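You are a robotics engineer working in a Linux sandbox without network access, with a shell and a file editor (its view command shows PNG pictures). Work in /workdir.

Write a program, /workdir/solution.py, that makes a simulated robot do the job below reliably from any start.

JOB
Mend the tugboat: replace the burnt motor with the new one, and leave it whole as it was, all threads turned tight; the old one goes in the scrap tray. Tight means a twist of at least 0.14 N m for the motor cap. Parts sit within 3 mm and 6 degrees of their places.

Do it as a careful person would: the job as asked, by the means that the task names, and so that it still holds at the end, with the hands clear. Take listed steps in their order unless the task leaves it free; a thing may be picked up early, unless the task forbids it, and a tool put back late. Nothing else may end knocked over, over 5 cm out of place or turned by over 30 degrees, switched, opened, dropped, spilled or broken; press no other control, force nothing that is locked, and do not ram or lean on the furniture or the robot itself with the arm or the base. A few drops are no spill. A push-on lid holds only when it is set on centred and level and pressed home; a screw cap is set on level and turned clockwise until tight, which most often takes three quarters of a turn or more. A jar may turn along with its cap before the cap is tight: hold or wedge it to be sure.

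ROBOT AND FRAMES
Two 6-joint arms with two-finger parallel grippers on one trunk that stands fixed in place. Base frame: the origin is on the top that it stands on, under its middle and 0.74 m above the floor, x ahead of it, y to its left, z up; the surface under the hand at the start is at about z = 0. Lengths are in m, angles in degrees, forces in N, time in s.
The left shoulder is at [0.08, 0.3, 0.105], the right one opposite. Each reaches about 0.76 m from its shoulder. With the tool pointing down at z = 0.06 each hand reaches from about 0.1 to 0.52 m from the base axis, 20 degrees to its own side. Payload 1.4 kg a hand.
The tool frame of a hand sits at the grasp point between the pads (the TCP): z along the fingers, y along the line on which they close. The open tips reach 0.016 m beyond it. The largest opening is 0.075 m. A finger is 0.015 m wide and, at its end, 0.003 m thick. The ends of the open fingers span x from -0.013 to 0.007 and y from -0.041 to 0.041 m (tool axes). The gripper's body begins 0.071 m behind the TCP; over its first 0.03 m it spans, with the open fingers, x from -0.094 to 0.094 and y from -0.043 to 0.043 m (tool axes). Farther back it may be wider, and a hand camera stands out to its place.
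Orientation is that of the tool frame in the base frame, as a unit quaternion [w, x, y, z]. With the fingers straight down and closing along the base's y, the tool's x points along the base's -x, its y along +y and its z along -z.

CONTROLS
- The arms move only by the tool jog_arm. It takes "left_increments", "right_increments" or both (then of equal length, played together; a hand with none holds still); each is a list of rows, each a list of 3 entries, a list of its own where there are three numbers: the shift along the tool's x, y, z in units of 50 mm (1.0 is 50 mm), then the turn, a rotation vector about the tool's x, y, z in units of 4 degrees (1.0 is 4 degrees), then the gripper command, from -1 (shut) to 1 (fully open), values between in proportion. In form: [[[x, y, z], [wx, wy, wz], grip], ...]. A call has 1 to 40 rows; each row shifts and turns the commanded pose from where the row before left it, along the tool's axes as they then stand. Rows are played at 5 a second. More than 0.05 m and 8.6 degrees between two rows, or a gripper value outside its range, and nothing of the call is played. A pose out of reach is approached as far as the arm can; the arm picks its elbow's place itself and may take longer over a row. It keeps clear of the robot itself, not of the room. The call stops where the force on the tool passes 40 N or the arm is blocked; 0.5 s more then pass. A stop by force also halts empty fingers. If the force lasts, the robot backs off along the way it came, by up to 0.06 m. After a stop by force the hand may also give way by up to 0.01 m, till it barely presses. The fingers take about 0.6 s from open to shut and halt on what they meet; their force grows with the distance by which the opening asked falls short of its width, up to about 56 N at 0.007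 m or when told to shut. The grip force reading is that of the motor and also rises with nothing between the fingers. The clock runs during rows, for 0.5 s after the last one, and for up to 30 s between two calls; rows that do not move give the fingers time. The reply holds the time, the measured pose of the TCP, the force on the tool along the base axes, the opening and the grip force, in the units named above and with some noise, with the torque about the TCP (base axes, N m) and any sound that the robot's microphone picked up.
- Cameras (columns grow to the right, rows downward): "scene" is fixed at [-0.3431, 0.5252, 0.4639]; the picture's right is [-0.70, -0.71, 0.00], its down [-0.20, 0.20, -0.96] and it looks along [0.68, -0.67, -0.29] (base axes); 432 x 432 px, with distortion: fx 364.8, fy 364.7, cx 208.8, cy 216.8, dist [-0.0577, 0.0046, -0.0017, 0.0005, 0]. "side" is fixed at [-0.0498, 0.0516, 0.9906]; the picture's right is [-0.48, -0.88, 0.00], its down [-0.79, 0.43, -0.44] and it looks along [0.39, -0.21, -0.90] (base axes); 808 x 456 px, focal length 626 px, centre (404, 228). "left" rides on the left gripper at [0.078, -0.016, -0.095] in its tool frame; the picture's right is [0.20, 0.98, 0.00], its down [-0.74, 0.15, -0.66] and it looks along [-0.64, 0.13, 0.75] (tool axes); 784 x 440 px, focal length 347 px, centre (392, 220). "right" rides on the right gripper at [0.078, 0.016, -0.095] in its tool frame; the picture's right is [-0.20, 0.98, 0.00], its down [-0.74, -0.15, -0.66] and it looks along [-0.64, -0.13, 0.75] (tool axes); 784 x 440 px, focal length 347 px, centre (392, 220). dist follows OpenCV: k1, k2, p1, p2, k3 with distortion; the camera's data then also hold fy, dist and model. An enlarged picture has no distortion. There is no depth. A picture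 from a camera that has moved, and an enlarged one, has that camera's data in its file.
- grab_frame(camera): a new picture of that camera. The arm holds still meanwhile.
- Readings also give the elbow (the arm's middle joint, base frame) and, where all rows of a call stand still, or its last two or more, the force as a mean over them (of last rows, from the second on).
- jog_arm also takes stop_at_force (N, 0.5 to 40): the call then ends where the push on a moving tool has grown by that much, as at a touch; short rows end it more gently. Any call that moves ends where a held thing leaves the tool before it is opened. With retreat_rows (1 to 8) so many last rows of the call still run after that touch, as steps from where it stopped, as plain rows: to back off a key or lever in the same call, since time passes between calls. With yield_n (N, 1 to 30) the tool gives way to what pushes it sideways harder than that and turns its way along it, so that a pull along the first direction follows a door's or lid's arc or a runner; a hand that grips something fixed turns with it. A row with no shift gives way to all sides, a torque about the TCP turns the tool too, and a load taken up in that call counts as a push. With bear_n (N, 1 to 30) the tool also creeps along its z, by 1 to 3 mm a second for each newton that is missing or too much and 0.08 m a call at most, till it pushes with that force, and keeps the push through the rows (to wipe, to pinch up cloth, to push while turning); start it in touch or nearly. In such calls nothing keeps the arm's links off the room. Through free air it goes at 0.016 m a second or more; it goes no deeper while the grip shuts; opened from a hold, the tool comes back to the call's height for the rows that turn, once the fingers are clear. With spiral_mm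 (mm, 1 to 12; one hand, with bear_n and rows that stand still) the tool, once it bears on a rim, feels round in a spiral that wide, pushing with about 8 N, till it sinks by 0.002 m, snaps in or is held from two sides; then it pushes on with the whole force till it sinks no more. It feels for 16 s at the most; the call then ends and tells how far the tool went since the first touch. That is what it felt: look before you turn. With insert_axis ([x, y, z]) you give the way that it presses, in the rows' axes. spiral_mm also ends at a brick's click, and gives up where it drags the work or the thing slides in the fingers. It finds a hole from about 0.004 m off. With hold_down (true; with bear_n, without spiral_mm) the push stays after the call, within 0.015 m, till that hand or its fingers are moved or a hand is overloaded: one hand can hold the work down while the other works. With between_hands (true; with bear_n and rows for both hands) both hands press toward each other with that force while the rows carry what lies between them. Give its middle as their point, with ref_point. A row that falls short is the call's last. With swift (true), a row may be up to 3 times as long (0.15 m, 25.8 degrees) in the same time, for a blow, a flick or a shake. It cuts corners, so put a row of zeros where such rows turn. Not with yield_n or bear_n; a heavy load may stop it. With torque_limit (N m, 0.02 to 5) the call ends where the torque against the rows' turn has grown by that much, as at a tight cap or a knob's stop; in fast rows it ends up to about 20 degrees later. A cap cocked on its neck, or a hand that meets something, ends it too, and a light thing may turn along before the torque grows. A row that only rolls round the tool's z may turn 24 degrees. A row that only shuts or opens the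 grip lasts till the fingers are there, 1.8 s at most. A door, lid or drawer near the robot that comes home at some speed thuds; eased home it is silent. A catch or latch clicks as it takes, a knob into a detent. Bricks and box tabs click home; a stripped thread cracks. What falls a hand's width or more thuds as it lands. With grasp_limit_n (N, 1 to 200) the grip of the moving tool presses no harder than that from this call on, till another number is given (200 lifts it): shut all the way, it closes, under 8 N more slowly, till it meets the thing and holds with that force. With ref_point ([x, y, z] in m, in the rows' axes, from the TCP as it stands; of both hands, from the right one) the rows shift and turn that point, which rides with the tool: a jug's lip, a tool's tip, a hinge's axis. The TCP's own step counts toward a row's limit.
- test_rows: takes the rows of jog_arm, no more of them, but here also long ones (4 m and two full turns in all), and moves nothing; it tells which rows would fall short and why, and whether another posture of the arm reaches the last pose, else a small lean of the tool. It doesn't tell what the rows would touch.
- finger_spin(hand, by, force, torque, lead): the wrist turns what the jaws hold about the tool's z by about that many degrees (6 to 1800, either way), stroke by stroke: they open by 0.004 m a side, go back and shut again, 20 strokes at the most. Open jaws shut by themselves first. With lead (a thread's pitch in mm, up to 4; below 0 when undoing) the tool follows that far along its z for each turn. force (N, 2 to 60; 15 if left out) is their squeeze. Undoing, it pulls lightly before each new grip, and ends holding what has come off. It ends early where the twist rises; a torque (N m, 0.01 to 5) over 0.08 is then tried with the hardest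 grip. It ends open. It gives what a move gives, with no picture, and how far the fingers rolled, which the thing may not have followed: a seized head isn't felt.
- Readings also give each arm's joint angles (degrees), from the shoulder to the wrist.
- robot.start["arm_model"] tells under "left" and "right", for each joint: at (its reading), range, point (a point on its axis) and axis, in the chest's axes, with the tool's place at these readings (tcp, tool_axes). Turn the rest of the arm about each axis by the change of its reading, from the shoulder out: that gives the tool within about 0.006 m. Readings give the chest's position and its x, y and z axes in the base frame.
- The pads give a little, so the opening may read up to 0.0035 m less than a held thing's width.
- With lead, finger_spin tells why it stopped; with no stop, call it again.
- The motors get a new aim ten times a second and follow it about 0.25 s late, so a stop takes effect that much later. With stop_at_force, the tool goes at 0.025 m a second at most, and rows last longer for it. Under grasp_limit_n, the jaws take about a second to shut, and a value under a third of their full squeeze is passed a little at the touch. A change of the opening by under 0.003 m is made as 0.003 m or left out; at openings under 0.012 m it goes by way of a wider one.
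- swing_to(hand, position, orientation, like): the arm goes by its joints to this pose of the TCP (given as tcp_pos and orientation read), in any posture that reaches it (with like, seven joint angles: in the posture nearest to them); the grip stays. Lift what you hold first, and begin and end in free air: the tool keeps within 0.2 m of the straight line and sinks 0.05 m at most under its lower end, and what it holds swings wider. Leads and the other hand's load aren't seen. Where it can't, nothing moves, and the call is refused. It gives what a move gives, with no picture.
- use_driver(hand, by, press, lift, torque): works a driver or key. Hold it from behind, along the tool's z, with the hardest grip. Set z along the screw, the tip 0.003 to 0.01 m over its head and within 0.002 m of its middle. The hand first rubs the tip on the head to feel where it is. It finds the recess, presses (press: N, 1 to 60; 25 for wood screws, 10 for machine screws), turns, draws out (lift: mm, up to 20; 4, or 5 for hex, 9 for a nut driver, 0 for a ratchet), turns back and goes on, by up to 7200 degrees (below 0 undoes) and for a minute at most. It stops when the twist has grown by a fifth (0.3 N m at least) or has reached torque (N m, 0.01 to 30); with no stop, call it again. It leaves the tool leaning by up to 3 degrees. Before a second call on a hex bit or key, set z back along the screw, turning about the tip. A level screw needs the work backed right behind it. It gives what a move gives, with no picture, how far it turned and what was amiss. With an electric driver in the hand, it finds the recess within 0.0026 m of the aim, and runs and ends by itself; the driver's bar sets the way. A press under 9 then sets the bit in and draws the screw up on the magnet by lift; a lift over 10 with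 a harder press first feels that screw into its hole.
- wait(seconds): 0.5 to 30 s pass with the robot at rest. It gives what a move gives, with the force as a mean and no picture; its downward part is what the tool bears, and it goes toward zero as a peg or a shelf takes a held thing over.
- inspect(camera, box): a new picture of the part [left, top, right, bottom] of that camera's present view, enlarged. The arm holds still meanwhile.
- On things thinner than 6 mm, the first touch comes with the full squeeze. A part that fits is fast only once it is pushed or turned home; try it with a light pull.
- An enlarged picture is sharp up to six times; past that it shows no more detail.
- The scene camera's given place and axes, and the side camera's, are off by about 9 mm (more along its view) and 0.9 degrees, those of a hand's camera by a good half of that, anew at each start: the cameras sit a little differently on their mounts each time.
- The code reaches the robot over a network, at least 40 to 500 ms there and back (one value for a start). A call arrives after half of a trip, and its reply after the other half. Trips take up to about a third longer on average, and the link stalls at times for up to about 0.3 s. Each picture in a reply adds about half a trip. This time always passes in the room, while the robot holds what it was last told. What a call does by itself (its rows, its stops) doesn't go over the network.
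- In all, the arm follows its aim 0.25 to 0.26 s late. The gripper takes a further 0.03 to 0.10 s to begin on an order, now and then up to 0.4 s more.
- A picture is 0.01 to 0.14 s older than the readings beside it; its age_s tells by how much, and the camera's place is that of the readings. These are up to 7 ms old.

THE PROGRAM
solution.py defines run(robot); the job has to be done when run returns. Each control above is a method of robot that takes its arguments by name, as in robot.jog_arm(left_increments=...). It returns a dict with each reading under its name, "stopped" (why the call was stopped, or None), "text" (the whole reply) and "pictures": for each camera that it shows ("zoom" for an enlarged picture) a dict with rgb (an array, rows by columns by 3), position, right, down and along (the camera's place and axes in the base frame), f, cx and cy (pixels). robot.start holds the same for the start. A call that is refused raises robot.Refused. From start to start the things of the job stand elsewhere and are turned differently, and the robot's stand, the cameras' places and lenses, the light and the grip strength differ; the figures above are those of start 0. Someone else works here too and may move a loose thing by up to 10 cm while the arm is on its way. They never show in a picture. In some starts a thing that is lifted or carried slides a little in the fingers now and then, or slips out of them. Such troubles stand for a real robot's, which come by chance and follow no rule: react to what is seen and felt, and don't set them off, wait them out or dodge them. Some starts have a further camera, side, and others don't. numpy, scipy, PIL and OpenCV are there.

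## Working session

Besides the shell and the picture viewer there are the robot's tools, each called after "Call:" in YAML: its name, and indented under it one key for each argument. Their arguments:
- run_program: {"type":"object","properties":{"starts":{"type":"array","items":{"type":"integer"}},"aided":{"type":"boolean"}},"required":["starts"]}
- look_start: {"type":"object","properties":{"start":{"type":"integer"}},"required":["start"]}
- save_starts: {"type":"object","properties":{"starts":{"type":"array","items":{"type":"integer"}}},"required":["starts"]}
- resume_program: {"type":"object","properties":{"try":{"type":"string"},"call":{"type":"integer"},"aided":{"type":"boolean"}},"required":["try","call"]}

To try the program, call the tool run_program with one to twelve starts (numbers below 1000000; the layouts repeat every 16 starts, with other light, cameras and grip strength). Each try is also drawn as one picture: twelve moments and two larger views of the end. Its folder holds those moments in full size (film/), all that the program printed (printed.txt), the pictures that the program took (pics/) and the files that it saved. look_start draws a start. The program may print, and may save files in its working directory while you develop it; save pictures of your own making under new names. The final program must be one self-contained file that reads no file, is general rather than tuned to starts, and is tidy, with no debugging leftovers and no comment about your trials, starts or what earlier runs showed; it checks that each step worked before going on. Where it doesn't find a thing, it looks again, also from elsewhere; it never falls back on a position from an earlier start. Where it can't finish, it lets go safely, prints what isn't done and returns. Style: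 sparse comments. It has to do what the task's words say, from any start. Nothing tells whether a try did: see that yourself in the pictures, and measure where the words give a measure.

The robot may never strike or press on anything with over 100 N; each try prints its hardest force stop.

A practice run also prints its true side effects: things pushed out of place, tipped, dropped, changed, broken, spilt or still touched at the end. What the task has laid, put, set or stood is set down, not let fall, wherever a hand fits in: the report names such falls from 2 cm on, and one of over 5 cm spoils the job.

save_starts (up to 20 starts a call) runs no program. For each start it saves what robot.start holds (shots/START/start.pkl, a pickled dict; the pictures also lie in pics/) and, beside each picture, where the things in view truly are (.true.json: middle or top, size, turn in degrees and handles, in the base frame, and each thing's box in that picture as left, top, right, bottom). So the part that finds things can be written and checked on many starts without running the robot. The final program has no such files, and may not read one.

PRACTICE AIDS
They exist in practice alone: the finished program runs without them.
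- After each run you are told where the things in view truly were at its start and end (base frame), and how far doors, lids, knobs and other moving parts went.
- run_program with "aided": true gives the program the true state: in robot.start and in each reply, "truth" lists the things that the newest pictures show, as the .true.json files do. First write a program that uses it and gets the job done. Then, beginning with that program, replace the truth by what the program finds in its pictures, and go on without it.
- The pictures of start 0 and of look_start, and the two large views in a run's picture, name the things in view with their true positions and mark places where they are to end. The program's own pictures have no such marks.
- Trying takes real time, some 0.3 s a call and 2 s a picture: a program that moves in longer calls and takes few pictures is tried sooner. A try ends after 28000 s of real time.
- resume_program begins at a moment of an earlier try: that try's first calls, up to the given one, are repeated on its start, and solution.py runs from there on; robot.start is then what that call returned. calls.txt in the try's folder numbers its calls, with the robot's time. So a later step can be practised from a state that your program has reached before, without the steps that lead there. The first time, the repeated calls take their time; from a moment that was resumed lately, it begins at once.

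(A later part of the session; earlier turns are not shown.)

```bash
cd /workdir; cat src/a_geo.py src/b_arm.py src/c_vis.py
```

```text
"""Replaces the burnt motor of the tugboat. Lengths in m (model corners in mm), angles in degrees."""
import cv2
import numpy as np
from scipy.sparse.csgraph import shortest_path
from scipy.spatial import ConvexHull
from scipy.spatial.transform import Rotation as Rot


class Trouble(Exception):
    """The job cannot go on."""


class Mishap(Trouble):
    """A step went wrong and can be tried again."""


# Geometry

def rotv(v):
    v = np.asarray(v, float)
    a = np.sqrt(v @ v)
    if a < 1e-12:
        return np.eye(3)
    x, y, z = v / a
    K = np.array([[0, -z, y], [z, 0, -x], [-y, x, 0]])
    return np.eye(3) + np.sin(a) * K + (1 - np.cos(a)) * K @ K


def logr(R):
    return Rot.from_matrix(R).as_rotvec()


def about(axis, deg):
    a = np.radians(deg)
    i, j = (axis + 1) % 3, (axis + 2) % 3
    R = np.zeros(np.shape(a) + (3, 3))
    R[..., axis, axis] = 1
    R[..., i, i] = R[..., j, j] = np.cos(a)
    R[..., j, i] = np.sin(a)
    R[..., i, j] = -np.sin(a)
    return R


def rx(deg):
    return about(0, deg)


def ry(deg):
    return about(1, deg)


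def rz(deg):
    return about(2, deg)


def pose(R=np.eye(3), p=(0, 0, 0)):
    T = np.zeros(np.broadcast_shapes(np.shape(R)[:-2], np.shape(p)[:-1]) + (4, 4))
    T[..., :3, :3], T[..., :3, 3], T[..., 3, 3] = R, p, 1
    return T


def shift(x=0.0, y=0.0, z=0.0):
    return pose(p=np.stack(np.broadcast_arrays(x, y, z), -1))


def inv(T):
    R = np.swapaxes(T[..., :3, :3], -1, -2)
    return pose(R, -(R @ T[..., :3, 3:])[..., 0])


def apply(T, P):
    P = np.asarray(P, float)
    return P @ np.swapaxes(T[..., :3, :3], -1, -2) + (T[..., None, :3, 3] if P.ndim > 1 else T[..., :3, 3])


def twist(T, x):
    return T @ pose(rotv(x[3:]), x[:3])


def untwist(A, B):
    D = inv(A) @ B
    return np.r_[D[:3, 3], logr(D[:3, :3])]


def gap(A, B):
    """Distance and angle between two poses."""
    x = untwist(A, B)
    return norm(x[:3]), np.degrees(norm(x[3:]))


def between(A, B, step=0.01, turn=5.0):
    d, a = gap(A, B)
    x = untwist(A, B)
    return np.array([twist(A, x * s) for s in np.linspace(0, 1, int(max(d / step, a / turn)) + 2)])


def jacobian(f, n):
    """How the pose f(x) twists with each of the n entries of x."""
    T = f(np.zeros(n))
    return np.array([untwist(T, f(1e-5 * e)) / 1e-5 for e in np.eye(n)]).T


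def heading(v):
    return np.degrees(np.arctan2(v[..., 1], v[..., 0]))


def wrap(deg):
    return (deg + 180) % 360 - 180


norm = np.linalg.norm
DOWN = np.diag([-1.0, 1.0, -1.0])


class Chain:
    """A swivel, three hinges in one plane and a two-joint wrist, measured off the arm model."""

    def __init__(self, model, chest):
        keep = norm(model['axis'], axis=1) > 0.5
        points, axes = np.array(model['point'])[keep] + chest, np.array(model['axis'])[keep]
        sign = np.where([1, 0, 0, 0, 1, 1], np.sign(axes[0, 2]), 1)
        mid = np.array([0, 0, 0, 0, 90, 0])
        at = (np.array(model['at'])[keep] - mid) * sign + mid
        self.lo, self.hi = np.sort((np.array(model['range'])[keep].T - mid) * sign + mid, 0)
        self.base = points[0] * [1, 1, 0]
        wrist = points[4] + axes[4] * ((points[5] - points[4]) @ axes[4])
        flat = (np.array([*points[1:4], wrist]) - self.base) @ rz(at[0]) @ [1, 0, 1j]
        self.shoulder = flat[0]
        self.links = np.diff(flat) * np.exp(1j * np.radians(np.cumsum(at[1:4])))
        self.tip = (model['tcp'] + chest - wrist) @ self.axes(at)

    @staticmethod
    def axes(q):
        return rz(q[..., 0]) @ ry(q[..., 1:4].sum(-1) - 180) @ rx(90 - q[..., 4]) @ rz(-q[..., 5]) @ DOWN

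    def bones(self, q):
        """Shoulder, elbow, wrist hinge and wrist."""
        steps = self.links * np.exp(-1j * np.radians(np.cumsum(q[..., 1:4], -1)))
        flat = self.shoulder + np.cumsum(np.concatenate([0 * steps[..., :1], steps], -1), -1)
        a = np.radians(q[..., :1])
        return self.base + np.stack([flat.real * np.cos(a), flat.real * np.sin(a), flat.imag], -1)

    def fk(self, q):
        R = self.axes(q)
        return pose(R, self.bones(q)[..., 3, :] + R @ self.tip)

    def ik(self, T):
        """Joint angles with the elbow up; NaN where the pose is too far."""
        R = T[..., :3, :3]
        wrist = T[..., :3, 3] - R @ self.tip - self.base
        swivel = heading(wrist)
        M = rz(-swivel) @ R @ DOWN
        pitch = np.degrees(np.arctan2(M[..., 0, 2], M[..., 2, 2])) + 180
        side = 90 + np.degrees(np.arcsin(np.clip(M[..., 1, 2], -1, 1)))
        roll = -np.degrees(np.arctan2(M[..., 1, 0], M[..., 1, 1]))
        upper, fore, last = self.links
        w = np.hypot(wrist[..., 0], wrist[..., 1]) + 1j * wrist[..., 2] - self.shoulder
        w = w - last * np.exp(-1j * np.radians(pitch))
        cos = (abs(w) ** 2 + abs(upper) ** 2 - abs(fore) ** 2) / (2 * abs(w) * abs(upper))
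        arm = w / abs(w) * abs(upper) * np.exp(1j * np.arccos(np.where(abs(cos) < 1, cos, np.nan)))
        lift = np.degrees(np.angle(upper * arm.conj()))
        bend = np.degrees(np.angle(fore * (w - arm).conj())) - lift
        return np.stack([swivel, lift, wrap(bend - 90) + 90, wrap(pitch - lift - bend), side, roll], -1)

    def room(self, q):
        """Least distance of the joints from their limits."""
        return np.nan_to_num(np.minimum(q - self.lo, self.hi - q).min(-1), nan=-90)


# Arms

class Arm:
    """One arm. Its readings differ from the truth by joint offsets, which the looks estimate."""
    STILL = np.array([0.04, 0.05, 0.05, 0.08, 0.08, 0.2])
    RUN_UP = np.array([0.5, 0.7, 0.8, -1.0, 0.9, 0.7])
    STIFFNESS = np.array([80, 80, 80, 10, 10, 10])

    def __init__(self, robot, side):
        self.robot, self.side = robot, side
        self.chain = Chain(robot.start['arm_model'][side], np.array(robot.start['chest position']))
        self.read(robot.start)
        self.aim, self.lag, self.way = self.q, np.array([0.3, 1.0, 1.0, 1.2, 0.9, 0.6]), np.zeros(6)
        self.bias, self.drift, self.looked_from = np.zeros(6), np.zeros(6), self.q
        self.grip, self.load, self.heard, self.sighted, self.glimpses = 1.0, None, '', False, []
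        picture = robot.start['pictures'][side]
        axes = Rot.from_matrix(np.transpose([picture[k] for k in ('right', 'down', 'along')]))
        self.eye, self.gain = inv(self.T) @ pose(axes.as_matrix(), picture['position']), np.float32(1 / 255)

    def read(self, reply):
        s = self.side
        R = Rot.from_quat(np.roll(reply[s + '_orientation'], -1)).as_matrix()
        self.q = self.chain.ik(pose(R, reply[s + '_tcp_pos']))
        self.width = reply[s + '_gripper_width']
        self.force, self.torque = np.array(reply[s + '_ft_force']), np.array(reply[s + '_wrist_torque'])

    @property
    def T(self):
        return self.fk(self.q)

    @property
    def camera(self):
        return self.T @ self.eye

    def fk(self, q):
        return self.chain.fk(q + self.bias + self.drift)

    def ik(self, T):
        return self.chain.ik(T) - self.bias - self.drift

    def posture(self, q):
        """The right arm's joint angles, mirrored for the left one."""
        return np.array(q, float) if self.side == 'right' else np.multiply(q, [-1, 1, 1, 1, -1, -1]) + [0, 0, 0, 0, 180, 0]

    def send(self, aims, rest=0, **options):
        """Plays joint aims as rows; returns why the motion stopped, if it did."""
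        rows, stopped = [], None
        for q in aims:
            D = untwist(self.chain.fk(self.aim), self.chain.fk(q))
            n = int(max(norm(D[:3]) / 0.048, norm(D[3:]) / 0.145)) + 1
            rows += [[(rotv(-D[3:] * i / n) @ D[:3] / n / 0.05).tolist(), (np.degrees(D[3:]) / n / 4).tolist(), self.grip]
                     for i in range(n)]
            self.aim = q
        rows += [[[0, 0, 0], [0, 0, 0], self.grip]] * rest
        while rows and not stopped:
            reply = self.robot.jog_arm(**{self.side + '_increments': rows[:40]}, **options)
            self.read(reply)
            self.heard = ''.join(line for line in reply['text'].split('\n') if 'heard' in line) or self.heard
            rows, stopped = rows[40:], reply['stopped']
        if stopped:
            self.aim = self.q
        if self.load and self.width < self.load.width(self.T) - 0.008:
            thing, self.load = self.load, None
            thing.lose()
            raise Mishap(f'the {thing.name} slipped out of the fingers')
        return stopped

    def follow(self, path, free=True):
        """Runs along joint angles, leading each joint by the lag that its friction causes. In free air
        the lead is taken off at the end, and what is still missed corrects the idea of the commanded pose."""
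        start = at = self.q
        lead, way, aims = np.clip(self.aim - at, -self.lag, self.lag), self.way, []
        for q in path:
            moving = abs(q - at) > self.STILL
            way = np.where(moving, np.sign(q - at), way)
            lead, at = np.where(moving, way * self.lag, lead), np.where(moving, q, at)
            aims.append(np.clip(at + lead, self.chain.lo + 0.3, self.chain.hi - 0.3))
        if self.send(aims + aims[-1:] * 2 + [at] * free):
            raise Mishap('the arm was stopped on its way')
        if free:
            miss = (at - self.q) * (at != start)
            note('miss', miss) if abs(miss).max() > 1.5 else 0
            small = np.clip(miss, -0.5, 0.5)
            self.lag = np.clip(self.lag + 0.2 * small * way * (way == -self.way), 0.1, 2.0)
            self.aim = at - np.clip(miss, -2, 2) + 0.35 * small
        self.way = way

    def line(self, T, step=0.012, free=True):
        path = self.ik(between(self.T, T, step)[1:])
        if self.chain.room(path).min() < -4:
            raise Mishap('a pose is out of reach')
        self.follow(path, free)

    def land(self, T, free=True):
        """Comes down onto a pose with a run-up of every joint, as a short step would stick or jump."""
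        q = self.ik(T)
        path = self.ik(between(self.T, self.fk(q - self.RUN_UP))[1:]) if self.chain.room(q) > -2 else q[None]
        if self.chain.room(path).min() < -2:
            raise Mishap('a pose is out of reach')
        self.follow([*path, path[-1], q], free)

    def bearing(self, q, force):
        """The aim that pushes straight down with a force, without a twist, from the posture q."""
        sinks = (self.fk(q)[2, 3] - self.fk(q + 1e-3 * np.eye(6))[:, 2, 3]) / np.radians(1e-3)
        return q + np.degrees(force * sinks / self.STIFFNESS)

    def fingers(self, width, force=200):
        self.grip = float(np.clip(width / 0.0375 - 1, -1, 1))
        self.send([self.q], 2 if width else 6, grasp_limit_n=force)


# Pictures

ANY = (np.nan,) * 3
OPPONENT = np.array([[0.33, 1.0, 0.5], [0.33, -1.0, 0.5], [0.33, 0.0, -1.0]], np.float32)


class Solid:
    """A convex body of one colour."""

    def __init__(self, corners, colour=ANY, edges=True):
        self.v, self.colour, self.edges = np.asarray(corners, float) / 1000, colour, edges
        faces = ConvexHull(self.v).equations
        self.planes = faces[np.unique(faces.round(5), axis=0, return_index=True)[1]]

    def placed(self, T):
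        normals = self.planes[:, :3] @ T[:3, :3].T
        return normals, self.planes[:, 3] - normals @ T[:3, 3]

    def depth(self, T, rays):
        """Depth at which each ray from the origin enters the body placed at T."""
        normals, offsets = self.placed(T)
        slope = rays @ normals.T
        t = -offsets / np.where(abs(slope) < 1e-12, 1e-12, slope)
        enter, leave = np.where(slope < 0, t, -np.inf).max(1), np.where(slope >= 0, t, np.inf).min(1)
        return np.where((enter < leave) & (enter > 0), enter, np.inf)


class View:
    """A picture, with the bodies (in the camera's frame) that may hide what is looked for."""

    def __init__(self, img, f, centre, blocks=()):
        self.img, self.f, self.c, self.blocks = img, f, centre, list(blocks)
        self.size = np.array(img.shape[1::-1])
        self.soft = cv2.GaussianBlur(img, (0, 0), 0.7)

    def shrunk(self, k):
        k = max(1, int(round(k)))
        img = cv2.resize(self.img, None, fx=1 / k, fy=1 / k, interpolation=cv2.INTER_AREA)
        return View(img, self.f / k, (self.c + 0.5) / k - 0.5, self.blocks)

    def pixels(self, P):
        return P[..., :2] / np.maximum(P[..., 2:], 1e-3) * self.f + self.c

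    def rays(self, uv):
        return np.concatenate([(uv - self.c) / self.f, np.ones(uv.shape[:-1] + (1,))], -1)

    def inside(self, uv, margin=3):
        return ((uv >= margin) & (uv < self.size - margin)).all(-1)

    def sample(self, uv, img=None):
        return cv2.remap(self.soft if img is None else img, uv.astype(np.float32), None, cv2.INTER_LINEAR,
                         borderMode=cv2.BORDER_REPLICATE)

    def hidden(self, margin):
        """Mask of the pixels within a margin of the blocking bodies."""
        mask = np.zeros(self.img.shape[:2], np.uint8)
        for solid, T in self.blocks:
            P = apply(T, solid.v)
            if P[:, 2].max() > 0:
                cv2.fillConvexPoly(mask, cv2.convexHull(np.clip(self.pixels(P), -1e5, 1e5).astype(np.int32)), 1)
        return cv2.dilate(mask, np.ones((2 * margin + 1,) * 2, np.uint8))


def step_score(inner, outer, step):
    """The share of an expected colour step that two colours show; any contrast counts for ANY."""
    seen, wanted = (inner - outer) @ OPPONENT, step @ OPPONENT
    size, contrast = norm(wanted, axis=-1), norm(seen, axis=-1)
    along = (seen * wanted).sum(-1) / size
    across = np.sqrt(np.maximum(contrast ** 2 - along ** 2, 0))
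    return np.where(np.isnan(size), 0.4 * np.tanh(contrast / 0.15), (along - 0.5 * across) / size)


class Outline:
    """Points on the visible silhouettes of a model, each with the colour step expected there."""

    def __init__(self, view, model, T, ground, spacing=4.0):
        found = [np.zeros((0, 6))]
        for k, solid in enumerate(model):
            P = apply(T, solid.v)
            if not solid.edges or P[:, 2].min() < 0.01:
                continue
            uv = view.pixels(P)
            a = cv2.convexHull(uv.astype(np.float32), returnPoints=False).ravel()
            b = np.roll(a, -1)
            side = uv[b] - uv[a]
            length = np.hypot(*side.T) + 1e-9
            ends = np.cumsum(length)
            n = int(np.clip(ends[-1] / spacing, 8, 400))
            at = (np.arange(n) + 0.5) * ends[-1] / n
            i = np.searchsorted(ends, at)
            f = 1 - (ends[i] - at) / length[i]
            f = f * P[a[i], 2] / (f * P[a[i], 2] + (1 - f) * P[b[i], 2])
            points = solid.v[a[i]] + f[:, None] * (solid.v[b[i]] - solid.v[a[i]])
            found.append(np.c_[points, side[i, 1] / length[i], -side[i, 0] / length[i], np.full(n, k)])
        found = np.concatenate(found)
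        found = found[view.inside(view.pixels(apply(T, found[:, :3])))]
        points, normals, owner = found[:, :3], found[:, 3:5], found[:, 5]
        P = apply(T, points)
        across = np.array([-0.4, -1.6, 0.4, 1.6])[:, None, None]
        rays = view.rays(view.pixels(P) + across * normals).reshape(-1, 3)
        scene = [(solid, T) for solid in model] + view.blocks
        depths = np.array([s.depth(at, rays) for s, at in scene] + [np.full(len(rays), 1e3)])
        hit, depth = depths.argmin(0).reshape(4, -1), depths.min(0).reshape(4, -1)
        colour = np.array([s.colour for s in model] + [ANY] * len(view.blocks) + [ground])[hit]
        step = colour[0] - colour[2]
        mixed = (abs(colour[::2] - colour[1::2]).sum(-1) > 0.05).any(0)
        ok = (hit[0] == owner) & (depth[2] > P[:, 2] - 0.0015) & ~mixed & ~(norm(step, axis=1) < 0.12)
        self.points, self.normals, self.step, self.owner = points[ok], normals[ok], step[ok], owner[ok]

    def match(self, view, T, reach):
        """The best edge along each normal, and how far it can be trusted."""
        uv = view.pixels(apply(T, self.points))
        k = np.arange(-reach - 2, reach + 2.01, 0.5)
        profile = view.sample(uv[:, None] + k[:, None] * self.normals[:, None])
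        score = step_score(profile[:, :-4], profile[:, 4:], self.step[:, None])
        before, at, after, k = score[:, :-2], score[:, 1:-1], score[:, 2:], k[3:-3]
        worth = np.where((at >= before) & (at > after), at, 0) * np.exp(-0.5 * (k / (reach + 0.5)) ** 2)
        best = np.arange(len(uv)), worth.argmax(1)
        a, b, c = before[best], at[best], after[best]
        away = k[best[1]] + np.clip(0.25 * (a - c) / np.minimum(a - 2 * b + c, -1e-9), -1, 1)
        level = max(np.percentile(b, 70), 0.15)
        trust = np.where((worth[best] > 0) & (b > 0.25 * level), np.minimum(b / level, 1), 0)
        return uv + away[:, None] * self.normals, trust

    def misfit(self, view, T, edges):
        P = apply(T, self.points)
        pull = np.c_[self.normals, -(self.normals * P[:, :2]).sum(1) / P[:, 2]] * view.f / P[:, 2:] @ T[:3, :3]
        return ((edges - view.pixels(P)) * self.normals).sum(1), np.c_[pull, np.cross(self.points, pull)]


class Fit:
    """The pose near a guess (camera frame) that lays a model's outline on the picture's edges."""

    def __init__(self, view, model, guess, spread, ground, start, reaches):
        prior = np.linalg.inv(spread)
        self.T, self.spread, self.share, self.count = start, spread, 0.0, 0
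        T = start
        for reach in reaches:
            outline = Outline(view, model, T, ground)
            if len(outline.points) < 12:
                return
            for _ in range(2):
                edges, trust = outline.match(view, T, reach)
                for _ in range(3):
                    miss, J = outline.misfit(view, T, edges)
                    w = trust / (1 + (miss / (0.4 * reach)) ** 2) ** 2 / max(1.0, 0.3 * reach) ** 2
                    H = J.T @ (J * w[:, None]) + prior
                    T = twist(T, np.linalg.solve(H, J.T @ (w * miss) - prior @ untwist(guess, T)))
        good = (trust > 0) & (abs(miss) < 1.0)
        self.T, self.spread, self.share, self.count = T, np.linalg.inv(H), good.mean(), good.sum()
        note(keep=(self, view, outline, good))


def slide(view, model, T, ground, reach):
    """Turns the line of sight by up to reach pixels onto the best edges; gives a score and the pose."""
    outline = Outline(view, model, T, ground, 6.0)
    if len(outline.points) < 10:
        return 0.0, T
    uv = view.pixels(apply(T, outline.points))
    blurred = cv2.GaussianBlur(view.img, (0, 0), 1.3)
    k = np.arange(-(reach // 2), reach // 2 + 1) * 2.0
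    moves = np.stack(np.meshgrid(k, k), -1).reshape(-1, 2)
    at, n = uv[:, None] + moves, 2 * outline.normals[:, None]
    score = step_score(view.sample(at - n, blurred), view.sample(at + n, blurred), outline.step[:, None])
    score = np.clip(score, 0, 0.35).sum(0) / (len(uv) + 5)
    a, b = view.rays(uv.mean(0)), view.rays(uv.mean(0) + moves[score.argmax()])
    return score.max(), pose(rotv(np.cross(a, b) / norm(a) / norm(b))) @ T


def warm_blobs(view, size):
    """Middles of the red and orange patches, the largest first."""
    r, g, b = np.moveaxis(view.soft, -1, 0)
    mask = (r - np.maximum(g, b) > 0.13 * (r + g + b) + 0.02) & (view.hidden(2) == 0)
    mask = cv2.morphologyEx(mask.astype(np.uint8), cv2.MORPH_OPEN, np.ones((5, 5), np.uint8))
    _, _, stats, middles = cv2.connectedComponentsWithStats(mask)
    return [middles[i] for i in np.argsort(-stats[:, 4]) if i and stats[i, 4] > size ** 2]


def small_blobs(view, size):
    """Middles of the patches of about that many pixels that have edges all round, the clearest first."""
    img = np.sqrt(view.soft) @ OPPONENT
    free = 1 - view.hidden(3)[..., None]
    gx, gy = (cv2.Sobel(img, -1, *d) * free for d in ((1, 0), (0, 1)))
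    xx, xy, yy = (cv2.GaussianBlur(p.sum(-1), (0, 0), 0.4 * size) for p in (gx * gx, gx * gy, gy * gy))
    weakest = xx + yy - np.hypot(xx - yy, 2 * xy)
    top = cv2.dilate(weakest, np.ones((int(size),) * 2, np.uint8))
    rows, cols = np.nonzero((weakest == top) & (weakest > 2 * np.median(weakest[free[..., 0] > 0])))
    return list(np.c_[cols, rows][np.argsort(-weakest[rows, cols])].astype(float))
```

```bash
cd /workdir; cat src/d_model.py src/e_things.py src/f_sight.py
```

```text
# Models

TAN, DARK, STEEL, RED = (0.78, 0.66, 0.44), (0.2, 0.2, 0.2), (0.7, 0.7, 0.72), (0.72, 0.17, 0.16)
WHITE, CREAM, LIGHT, GREY = (0.8, 0.78, 0.74), (0.75, 0.73, 0.68), (0.9, 0.88, 0.84), (0.55, 0.54, 0.5)
YELLOW, BRASS, ORANGE, BROWN = (0.75, 0.52, 0.06), (0.65, 0.5, 0.12), (0.75, 0.35, 0.1), (0.25, 0.17, 0.14)
MAT, BLUE, GLASS = (0.35, 0.45, 0.55), (0.1, 0.25, 0.65), (0.15, 0.3, 0.5)


def prism(outline, z0, z1):
    return [(x, y, z) for z in (z0, z1) for x, y in outline]


def box(x0, x1, y0, y1, z0, z1):
    return prism([(x0, y0), (x1, y0), (x1, y1), (x0, y1)], z0, z1)


def ring(r, z, x=0, y=0, n=32):
    return [(x + r * np.cos(a), y + r * np.sin(a), z) for a in np.arange(n) * 2 * np.pi / n]


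def drum(r, z0, z1, x=0, y=0, n=32):
    return ring(r, z0, x, y, n) + ring(r, z1, x, y, n)


def boat_model():
    """The open boat in its cradle; the origin is on the table under the well, x points to the bow."""
    half = [(-90.8, 15.7), (-85.2, 27.8), (-72, 35.4), (-30, 37.4), (20.2, 37.4), (52, 33.4), (77.5, 21.6), (95.3, 5.8)]
    deck = np.array([(x, -y) for x, y in half] + [(98.5, 0)] + half[::-1])
    out = (np.roll(deck, -1, 0) - deck) @ [[0, -1], [1, 0]]
    out /= norm(out, axis=1)[:, None]
    rail = deck + 2.85 * (out + np.roll(out, 1, 0)) / (1 + (out * np.roll(out, 1, 0)).sum(1))[:, None]
    parts = [Solid(box(-112.1, 112.1, -55.8, 55.8, 0, 9.7), STEEL),
             Solid(prism(deck, 43, 44), TAN), Solid(prism(rail, 40.8, 43.9), DARK),
             Solid(prism(rail * 0.97, 39, 40) + prism(rail * [0.8, 0.5], 14, 15), RED, False),
             Solid(drum(20.15, 44, 55.4), WHITE), Solid(drum(16.3, 55.4, 66), WHITE), Solid(drum(12.75, 66, 66.02), GREY)]
    for s in (-1, 1):
        for x0, x1, y0, y1, x2, y2 in ((s * 29.15, s * 32.5, -20.4, 20.4, s * 29.45, 20.4),
                                       (-29.15, 29.15, s * 20.45, s * 23.45, 29.15, s * 20.75)):
            parts += [Solid(box(x0, x1, y0, y1, 47.3, 47.31) + box(x0, x2, y0, y2, 49.05, 49.06), LIGHT),
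                      Solid(box(x0, x1, y0, y1, 44, 47.3), GREY, False)]
        parts += [Solid(drum(3.7, 9.7, 11.6, x, s * 50.4, 12), DARK) for x in (-106.7, 106.7)]
        for x in (-56.35, 50.3):
            parts += [Solid(box(x - 6, x + 6, s * 32.2, s * 50.2, 45, 48.7), STEEL),
                      Solid(box(x - 6, x + 6, s * 42, s * 50.2, 9.7, 45), STEEL, False)]
    for x in (-72.4, 76.5):
        parts += [Solid(drum(4.1, 53, 54, x, 0, 12), DARK), Solid(drum(3, 44, 53, x, 0, 8), DARK, False)]
    bulk = [box(-112, 112, -56, 56, 0, 10), prism(rail[::2], 0, 47), drum(21, 0, 56, n=8), drum(17, 0, 66, n=8)]
    bulk += [box(x - 6, x + 6, -50, 50, 0, 49) for x in (-56, 50)] + [box(x - 4, x + 4, -4, 4, 0, 54) for x in (-72, 76)]
    return parts, [Solid(b) for b in bulk]


def cabin_model():
    parts = [Solid(box(-37, 37, -27, 27, 45.4, 47.9), RED),
             Solid(box(-35.6, 35.6, -25.1, 25.1, 0, 45.4) + box(-35, 35, -25.7, 25.7, 0, 45.4), WHITE),
             Solid(ring(10.1, 47.9, -15.2) + ring(9.3, 66, -15.2), YELLOW), Solid(drum(9.35, 66, 72, -15.2), DARK)]
    parts += [Solid(box(35.5, 35.9, y - 5.95, y + 5.95, 27.4, 38.8), GLASS) for y in (-14.7, 0, 14.7)]
    return parts, [Solid(box(-37, 37, -27, 27, 0, 48)), Solid(drum(10.5, 48, 72, -15, n=8))]


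def cap_model():
    parts = [Solid(drum(19.6, 0, 27.5) + ring(18.4, 29), BLUE)]
    return parts, [Solid(drum(20.5, 0, 29, n=8))]


def motor_model(can, end):
    """The origin is at the pinion's tip."""
    parts = [Solid(drum(2.8, 0.3, 7, n=12), can), Solid(ring(11.3, 7) + drum(12, 7.7, 28.6), can),
             Solid(drum(12, 28.6, 32.9) + ring(11.3, 33.6), end), Solid(drum(4, 33.6, 35.2, n=16), BRASS)]
    return parts, [Solid(drum(12.5, 7, 35, n=8)), Solid(drum(3, 0, 7, n=4))]


def tray_model():
    parts = [Solid(box(-50, 50, -37, 37, 0, 22) + box(-47, 47, -40, 40, 0, 22), ORANGE)]
    walls = [box(-50, 50, s * 36, s * 40, 0, 22) for s in (-1, 1)] + [box(s * 46, s * 50, -40, 40, 0, 22) for s in (-1, 1)]
    return parts, [Solid(b) for b in walls + [box(-50, 50, -40, 40, 0, 4)]]


def leaflet_model(x0, x1):
    """A leaning sheet with its foot on the x axis, solid down to the table; fingertips may pass its toe."""
    return Solid([(x, y, z) for x in (x0, x1) for y, z in ((14, 0), (14, 24), (152, 267), (195, 267), (195, 0))])


def hand_model(width, slack=0.0):
    tip = [(7, 0, 16), (7, 2.8, 16.5), (-4.2, 0, 16.4), (-4.2, 2, 15.4), (7.3, 0, -11.3), (7.3, 7.5, -11.3),
           (-45, 0, -32), (-45, 2, -34)]
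    root = [(7.3, 0.5, -11.3), (7.3, 7.5, -11.3), (-45, 0.5, -33), (7.7, 22.5, -48), (7.7, 0.5, -48),
            (-60, 1, -48), (-60, 8, -48)]
    parts = [Solid(box(-100, 9, -70, 70, -90, -58), DARK, False)]
    for s in (-1, 1):
        for shape in (tip, root, box(-62, 8, 0, 23, -64, -48)):
            corners = [(x, s * (width * 500 + 0.16 + y + (slack if y > 1 else -slack)), z + slack) for x, y, z in shape]
            parts.append(Solid(corners, DARK, shape in (tip, root)))
    return parts


def hand_balls(width, eye):
    """Balls (x, y, z, radius) that stand for the hand and its camera."""
    finger = [(7, 3, 16, 0), (-5, 2, 16, 0), (7, 5, 2, 0), (-20, 2, 0, 1), (7, 8, -12, 1), (-32, 2, -14, 2),
              (-45, 3, -27, 3), (7, 15, -30, 2), (-20, 8, -30, 2), (7, 23, -48, 3), (-25, 15, -48, 3), (-60, 8, -40, 3)]
    balls = [(x, s * (width * 500 + y), z, r) for x, y, z, r in finger for s in (-1, 1)]
    balls += [(x, y, z, 4) for x, z in ((-96, -50), (-75, -47), (-45, -62), (-20, -62), (6, -62), (6, -90), (-96, -72))
              for y in (-43, -21, 0, 21, 43)]
    balls += [(-46, 0, -110, 33), (-46, 0, -140, 33), (-44, 0, -170, 42), (25, 0, -118, 18), (55, 0, -118, 18)]
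    return np.r_[np.array(balls) / 1000, [[*apply(eye, [0, 0, -0.014]), 0.023]]]


TRUNK = [((0, 0, 0), (0, 0, 0.015), 0.056), ((0, 0, 0), (0, 0, 0.1), 0.042), ((0, 0, 0.1), (-0.12, 0, 0.55), 0.03)]


# Things

SPINS = pose(rz(np.arange(0, 360, 15)))
UPRIGHT = np.eye(4)[None]


def lying(length, radius):
    return SPINS @ pose(ry(-90), [length / 2, 0, radius])


def leaning(leans, point, pad):
    """Tool poses that put a point of the pads on a point of a thing, leaning about the closing line."""
    return pose(ry(leans) @ DOWN, point) @ shift(*np.negative(pad))


class Thing:
    """Something that rests on the table, sits in the boat or rides in a hand."""
    warm, ground, round = True, ANY, False

    def __init__(self, name, shape, grain, rests):
        self.name, (self.model, self.bulk), self.grain, self.rests = name, shape, grain, rests
        self.corners = np.concatenate([solid.v for solid in self.bulk])
        self.middle = (self.corners.min(0) + self.corners.max(0)) / 2
        self.radius = norm(self.corners - self.middle, axis=1).max()
        self.mark, self.on, self.local, self.last = self.middle, None, None, None

    @property
    def T(self):
        return self.local if self.on is None else self.on.T @ self.local

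    @property
    def place(self):
        return apply(self.T, self.middle)

    def put(self, T, on=None):
        self.on, self.local = on, T if on is None else inv(on.T) @ T

    def lose(self):
        self.last, self.on, self.local = self.place, None, None


class Boat(Thing):
    """It is searched for by the red roof of its cabin, and then followed by its hull alone."""
    ground = MAT

    def __init__(self):
        self.hull, bulk = boat_model()
        cabin = [Solid(apply(Cabin.seat, s.v) * 1000, s.colour) for s in cabin_model()[0]]
        super().__init__('boat', (self.hull + cabin, bulk), 0.001, SPINS)
        self.mark = np.array([0, 0, 0.092])


class Part(Thing):
    """A thing that the hand takes. Over its seat in the boat it comes to lie below the height sunk,
    clears the rim at the height rim, and everything else at the height rise."""

    def width(self, tool):
        """How wide it is between the fingers of a tool at this pose."""
        return np.ptp(apply(inv(tool) @ self.T, np.concatenate([s.v for s in self.model]))[:, 1])

    @property
    def height(self):
        """How far it stands above its seat."""
        return self.T[2, 3] - self.seat[2, 3]

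    def alike(self, poses):
        """All poses in which it looks as in these."""
        return (poses[:, None] @ SPINS).reshape(-1, 4, 4) if self.round else poses


class Cabin(Part):
    opening, force, seat, sunk, rim, rise = 0.075, 35, shift(z=0.044), 0.0026, 0.005, 0.053

    def __init__(self):
        super().__init__('cabin', cabin_model(), 0.0006, SPINS)
        self.mark = np.array([0, 0, 0.048])
        grasps = leaning(np.arange(-20, 31, 10), self.mark - [0, 0, 0.0014], [-0.009, 0, -0.005])
        self.grasps = np.r_[grasps, pose(rz(180)) @ grasps]


class Cap(Part):
    opening, force, seat, sunk, rim, rise = 0.06, 25, shift(z=0.056), 0.0075, 0.01, 0.035
    warm, round = False, True
    PITCH, THREAD = 0.002, 0.006

    def __init__(self):
        super().__init__('cap', cap_model(), 0.0005, np.r_[UPRIGHT, lying(0.029, 0.0196)])
        self.grasps = leaning(np.array([-20, -10, 0, 10, 20, 30, 45]), [0, 0, 0.018], [0, 0, 0.005])


class Motor(Part):
    opening, force, seat, sunk, rim, rise = 0.042, 25, shift(z=0.0454), 0.004, 0.0136, 0.034
    warm, round = False, True

    def __init__(self, name, can, end):
        super().__init__(name, motor_model(can, end), 0.0004, np.r_[UPRIGHT, lying(0.0352, 0.012)])
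        leans = np.array([-45, -30, -15, 0, 15, 30, 45, 52, 60, 75, 90, 105, 120])
        leans = np.r_[leans, -leans[leans > 50]]
        grasps = leaning(leans, [0, 0, 0], [0.0015, 0, 0.011])
        lowest = apply(grasps, [[0.007, 0, 0.016], [-0.005, 0, 0.016]])[..., 2].min(-1)
        by_the_ends = pose(ry(90) @ rz(np.array([-90, 90])), [0, 0, 0.0176]) @ grasps[3]
        self.grasps = np.r_[shift(z=np.where(abs(leans) <= 60, 0.024 - lowest, 0.021)) @ grasps, by_the_ends]


# Seeing

class Sight:
    """Where the things are. One Kalman filter holds the doubt about each arm's lasting and passing
    joint offsets, about the boat's pose and about the loose thing that is being looked at."""
    DRIFT = 0.3

    def __init__(self, robot):
        self.robot = robot
        self.arms = [Arm(robot, 'right'), Arm(robot, 'left')]
        self.tray = Thing('tray', tray_model(), 0.001, SPINS[:12])
        self.boat, self.cabin, self.cap = Boat(), Cabin(), Cap()
        self.old, self.new = Motor('burnt motor', (0.35, 0.2, 0.12), BROWN), Motor('new motor', ANY, CREAM)
        self.things = [self.boat, self.tray, self.cabin, self.cap, self.old, self.new]
        self.doubt = np.diag(([2.0 ** 2] * 6 + [self.DRIFT ** 2] * 6) * 2 + [0.0] * 12)
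        self.chart, self.fixtures = Chart(), []

    def bodies(self, *but):
        known = [(s, t.T) for t in self.things if t not in but and t.local is not None for s in t.bulk]
        return known + [(s, self.boat.T @ T) for s, T in self.fixtures]

    def picture(self, arm, thing=None, T=None):
        """A picture from the hand, enlarged round a small thing (at its pose or at T)."""
        half = 392
        if thing not in (None, self.boat):
            P = apply(inv(arm.camera) @ (thing.T if T is None else T), thing.middle)
            half = float(np.clip(347 * (1.9 * thing.radius + 0.02) / max(P[2], 0.05), 66, 392))
        if half > 250:
            reply = self.robot.grab_frame(camera=arm.side)
        else:
            size = np.array([half, half * 440 / 784])
            middle = np.clip(P[:2] / P[2] * 347 + [392, 220], size, [784, 440] - size)
            reply = self.robot.inspect(camera=arm.side, box=np.r_[middle - size, middle + size].tolist())
        picture = next(iter(reply['pictures'].values()))
        self.wander(arm)
        view = View(np.float32(picture['rgb']) * arm.gain, picture['f'], np.array([picture['cx'], picture['cy']]) - 0.5)
        return self.blocked(view, arm, thing)

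    def blocked(self, view, arm, *but):
        view.blocks = [(s, inv(arm.eye)) for s in hand_model(arm.width, 1.0)]
        view.blocks += [(s, inv(arm.camera) @ T) for s, T in self.bodies(*but)]
        return view

    def wander(self, arm):
        """The passing offsets fade as the posture changes."""
        kept = np.exp(-norm((arm.q - arm.looked_from) * [1, 1, 1, 1, 1, 0.3]) / 40)
        i = 12 * self.arms.index(arm) + np.arange(6, 12)
        self.doubt[i] *= kept
        self.doubt[:, i] *= kept
        self.doubt[i, i] += self.DRIFT ** 2 * (1 - kept ** 2) + 0.1 ** 2
        arm.drift, arm.looked_from = arm.drift * kept, arm.q

    def calibrate(self, arm, view):
        """Finds the camera's mount from the open fingers, and its exposure from the brightest things."""
        arm.glimpses.append(view.img)
        gain = np.float32(0.85 / np.percentile(view.img, 90, axis=(0, 1)))
        fingers = View(np.max(arm.glimpses, 0) * gain, view.f, view.c)
        spread = np.diag([0.005 ** 2] * 3 + [0.006 ** 2] * 3)
        fit = Fit(fingers, hand_model(arm.width), inv(arm.eye), spread, STEEL, inv(arm.eye), (20, 16, 12, 8, 5, 3, 2))
        note('eye', arm.side, round(fit.share, 2), fit.count, untwist(inv(arm.eye), fit.T) * 1e3)
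        if fit.share > 0.5:
            arm.eye, arm.gain, arm.glimpses = inv(fit.T), arm.gain * gain, []
        return View(view.img * gain, view.f, view.c)

    @staticmethod
    def refine(view, thing, guess, spread):
        """Fits a thing's model, from coarse to fine, searching as far as the spread calls for."""
        scale = view.f / max(apply(guess, thing.middle)[2], 0.05)
        coarse, start = view.shrunk(scale * thing.grain), guess
        J = jacobian(lambda x: twist(guess, x) @ shift(*thing.middle), 6)[:3]
        reach = min(2.2 * np.sqrt(np.linalg.eigvalsh(J @ spread @ J.T)[-1]), 0.04) * scale * coarse.f / view.f
        if reach > 5:
            start = slide(coarse, thing.model, guess, thing.ground, min(reach, 44))[1]
        fit = Fit(coarse, thing.model, guess, spread, thing.ground, start, (6, 4, 3))
        return Fit(view.shrunk(scale * thing.grain / 2), thing.model, guess, spread, thing.ground, fit.T, (4, 3, 2))

    def sight(self, arm, view, thing, T, loose=0.0):
        """Fits a thing that rests within about loose of T. The fit's accept() makes it known."""
        first, slot = 12 * self.arms.index(arm), 24 if thing is self.boat else 30
        doubt, mine = self.doubt.copy(), slice(slot, slot + 6)
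        if loose:
            level = 1e-4 if thing is self.boat else 0.001
            doubt[mine] = doubt[:, mine] = 0
            spin = 1e-4 if thing.round and abs(T[2, 2]) > 0.9 else min(25 * loose, 0.2)
            doubt[mine, mine] = np.diag(np.square([loose, loose, level, 8 * level, 8 * level, spin]))
        q = arm.q + arm.bias + arm.drift
        pick = np.zeros((12, 36))
        pick[:6, first:first + 12], pick[6:, mine] = np.tile(np.eye(6), 2), np.eye(6)

        def moved(x):
            return pose(rotv(x[9:]) @ T[:3, :3], T[:3, 3] + x[6:9])

        def seen(x):
            return inv(arm.chain.fk(q + x[:6]) @ arm.eye) @ moved(x)

        def accept():
            gain, x = doubt @ J.T @ np.linalg.inv(spread), np.zeros(36)
            for _ in range(3):
                x += gain @ untwist(seen(pick @ x), fit.T)
            note('see', thing.name, round(fit.share, 2), fit.count, (untwist(seen(np.zeros(12)), fit.T) * 1e3).round(1))
            self.doubt = doubt - gain @ (spread - fit.spread) @ gain.T
            self.doubt = (self.doubt + self.doubt.T) / 2
            for other, (bias, drift) in zip(self.arms, x[:24].reshape(2, 2, 6)):
                other.bias, other.drift = other.bias + bias, other.drift + drift
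            if self.boat.local is not None:
                change = pose(rotv(x[27:30]) @ self.boat.T[:3, :3], self.boat.T[:3, 3] + x[24:27]) @ inv(self.boat.T)
                for other in self.things:
                    if other.on is None and other.local is not None:
                        other.local = change @ other.local
            thing.put(moved(pick @ x))

        J = jacobian(seen, 12) @ pick
        spread = J @ doubt @ J.T
        fit = self.refine(view, thing, seen(np.zeros(12)), spread)
        fit.accept = accept
        return fit

    def see(self, arm, thing, loose=0.0, view=None):
        """Looks at a resting thing where it is thought to be; tells whether it is there."""
        view = self.blocked(view, arm, thing) if view else self.picture(arm, thing)
        fit = self.sight(arm, view, thing, thing.T, loose)
        if fit.share < 0.5 or fit.count < (40 if arm.sighted else 150):
            note('unseen', thing.name, round(fit.share, 2), fit.count)
            return False
        fit.accept()
        arm.sighted |= thing is self.boat
        return True

    def measure(self, arm, part, view=None):
        """Measures how a part sits in the hand or in the boat; tells whether that worked."""
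        view = self.blocked(view, arm, part) if view else self.picture(arm, part)
        held = part.on is arm
        pivot = arm.T if held else part.T
        sigma = [0.003, 0.0006, 0.003, 0.015, 0.1, 0.015] if held else [0.0007, 0.0007, 0.004, 0.02, 0.02, 0.01]
        J = jacobian(lambda x: twist(pivot, x) @ inv(pivot) @ part.T, 6) * sigma
        fit = self.refine(view, part, inv(arm.camera) @ part.T, J @ J.T)
        note('measure', part.name, round(fit.share, 2), fit.count, (untwist(pivot, arm.camera @ fit.T @ inv(part.T) @ pivot) * 1e3).round(1))
        if fit.share < 0.55 or fit.count < 30:
            return False
        part.put(arm.camera @ fit.T, part.on)
        return True

    @staticmethod
    def matches(view, camera, thing, poses, reach):
        """Resting poses shifted onto the picture's edges, each with its score, the best first."""
        found = []
        for T in poses:
            score, turned = slide(view, thing.model, inv(camera) @ T, thing.ground, reach)
            middle, ray = apply(T, thing.middle), apply(camera @ turned, thing.middle) - camera[:3, 3]
            found.append((score, pose(p=camera[:3, 3] + ray * (middle[2] - camera[2, 3]) / ray[2] - middle) @ T))
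        return sorted(found, key=lambda f: -f[0])

    def search(self, arm, view, thing):
        """Looks for a thing anywhere on the table in a picture; tells whether it was found."""
        camera, view = arm.camera, self.blocked(view, arm, thing, self.tray if thing is self.old else None)
        size, marks, found = 0.024 * view.f / camera[2, 3], apply(thing.rests, thing.mark), []
        for uv in warm_blobs(view, size) if thing.warm else small_blobs(view, size):
            ray = camera[:3, :3] @ view.rays(uv)
            places = camera[:3, 3] + ray * (marks[:, 2:] - camera[2, 3]) / min(ray[2], -0.2)
            near = self.boat.local is None or norm(places[0] - self.boat.place) < 0.42
            if near and norm(places[0]) < 0.65 and len(found) < 10:
                found.append(self.matches(view, camera, thing, pose(p=places - marks) @ thing.rests, 0.7 * size))
        found.sort(key=lambda f: -f[0][0])
        note('search', thing.name, [(round(f[0][0], 2), (f[0][1][:2, 3] * 1e3).round()) for f in found])
        for tries in found[:3]:
            close = view
            if thing.radius < 0.03:
                close = self.picture(arm, thing, tries[0][1])
                coarse = close.shrunk(close.f / camera[2, 3] * thing.grain * 1.5)
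                tries = self.matches(coarse, arm.camera, thing, [T for _, T in tries], 14)
            fit = max((self.sight(arm, close, thing, T, 0.02) for _, T in tries[:4]), key=lambda f: f.share)
            note('try', thing.name, round(fit.share, 2), fit.count)
            if fit.share > 0.7 and fit.count > (150 if thing is self.boat else 45):
                fit.accept()
                return True
        return False


class Chart:
    """The mat as the pictures show it, on a grid in the boat's frame."""
    CELL = 0.002

    def __init__(self):
        self.x, self.y = np.meshgrid(np.arange(-0.3, 0.3, self.CELL), np.arange(-0.2, 0.22, self.CELL))
        self.points = np.stack([self.x, self.y, 0 * self.x], -1)
        self.seen, self.bare = np.zeros((2,) + self.x.shape, bool)

    def add(self, view, T):
        uv = view.pixels(apply(T, self.points))
        seen = view.inside(uv) & (view.sample(uv, view.hidden(3)) == 0)
        near = seen & (abs(self.x) < 0.15) & (abs(self.y + 0.02) < 0.09)
        if near.sum() > 500:
            colour = np.log(view.sample(uv) + 0.02)
            colour = (colour - np.median(colour[near], 0)) @ OPPONENT
            self.seen |= seen
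            self.bare |= seen & (abs(colour[..., 0]) < 0.6) & (norm(colour[..., 1:], axis=-1) < 0.13)

    def shows(self, place):
        return self.seen[norm(self.points - place, axis=-1) < 0.06].mean() > 0.6

    def leaflets(self):
        """The leaflet stands where the mat ends behind the boat. The room on both sides is kept clear too."""
        strip = (self.y > 0.06) & (abs(self.x) < 0.22) & self.seen
        worth, best = np.where(self.bare[strip], 1, -4), (0, 0, 0.085)
        for yaw in range(-15, 16):
            depth = (self.points[strip] @ rz(yaw))[:, 1]
            sums, feet = np.histogram(depth, 160, (0.02, 0.18), weights=worth)
            best = max(best, (sums.cumsum().max(), yaw, max(feet[sums.cumsum().argmax() + 1], 0.08)))
        T = pose(rz(best[1])) @ shift(y=best[2])
        bare = cv2.erode(self.bare.astype(np.uint8), np.ones((7, 7), np.uint8)) > 0
        beyond = apply(inv(T), self.points[bare])
        beyond = beyond[beyond[:, 1] > 0.005, 0]
        left, right = beyond[beyond < -0.04].max(initial=-0.4), beyond[beyond > 0.04].min(initial=0.4)
        return [(leaflet_model(1000 * left, 1000 * right), T), (leaflet_model(-900, -370), shift(y=0.12)),
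                (leaflet_model(370, 900), shift(y=0.12)), (Solid(box(500, 900, -900, 900, 0, 900)), np.eye(4))]

    def clutter(self, boat, known):
        """Low bodies for what lies on the mat besides the known things."""
        mask = self.seen & ~self.bare & (abs(self.x) < 0.23) & (abs(self.y + 0.035) < 0.11)
        for thing in known:
            mask &= norm(self.points - apply(inv(boat.T), thing.place), axis=-1) > thing.radius + 0.004
        mask = cv2.morphologyEx(mask.astype(np.uint8), cv2.MORPH_OPEN, np.ones((7, 7), np.uint8))
        outlines, _ = cv2.findContours(mask, cv2.RETR_EXTERNAL, cv2.CHAIN_APPROX_SIMPLE)
        corners = [(cv2.boxPoints(cv2.minAreaRect(o)) * self.CELL + self.points[0, 0, :2]) * 1000 for o in outlines]
        note('clutter', [c.round().tolist() for c in corners])
        return [(Solid(prism(c, 0, 14)), np.eye(4)) for c in corners]

    def spots(self, radius):
        """Places with bare mat that far round them."""
        closed = cv2.morphologyEx(self.bare.astype(np.uint8), cv2.MORPH_CLOSE, np.ones((3, 3), np.uint8))
        room = cv2.distanceTransform(closed, cv2.DIST_L2, 5) * self.CELL
        return self.points[::8, ::8][room[::8, ::8] > radius]
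```

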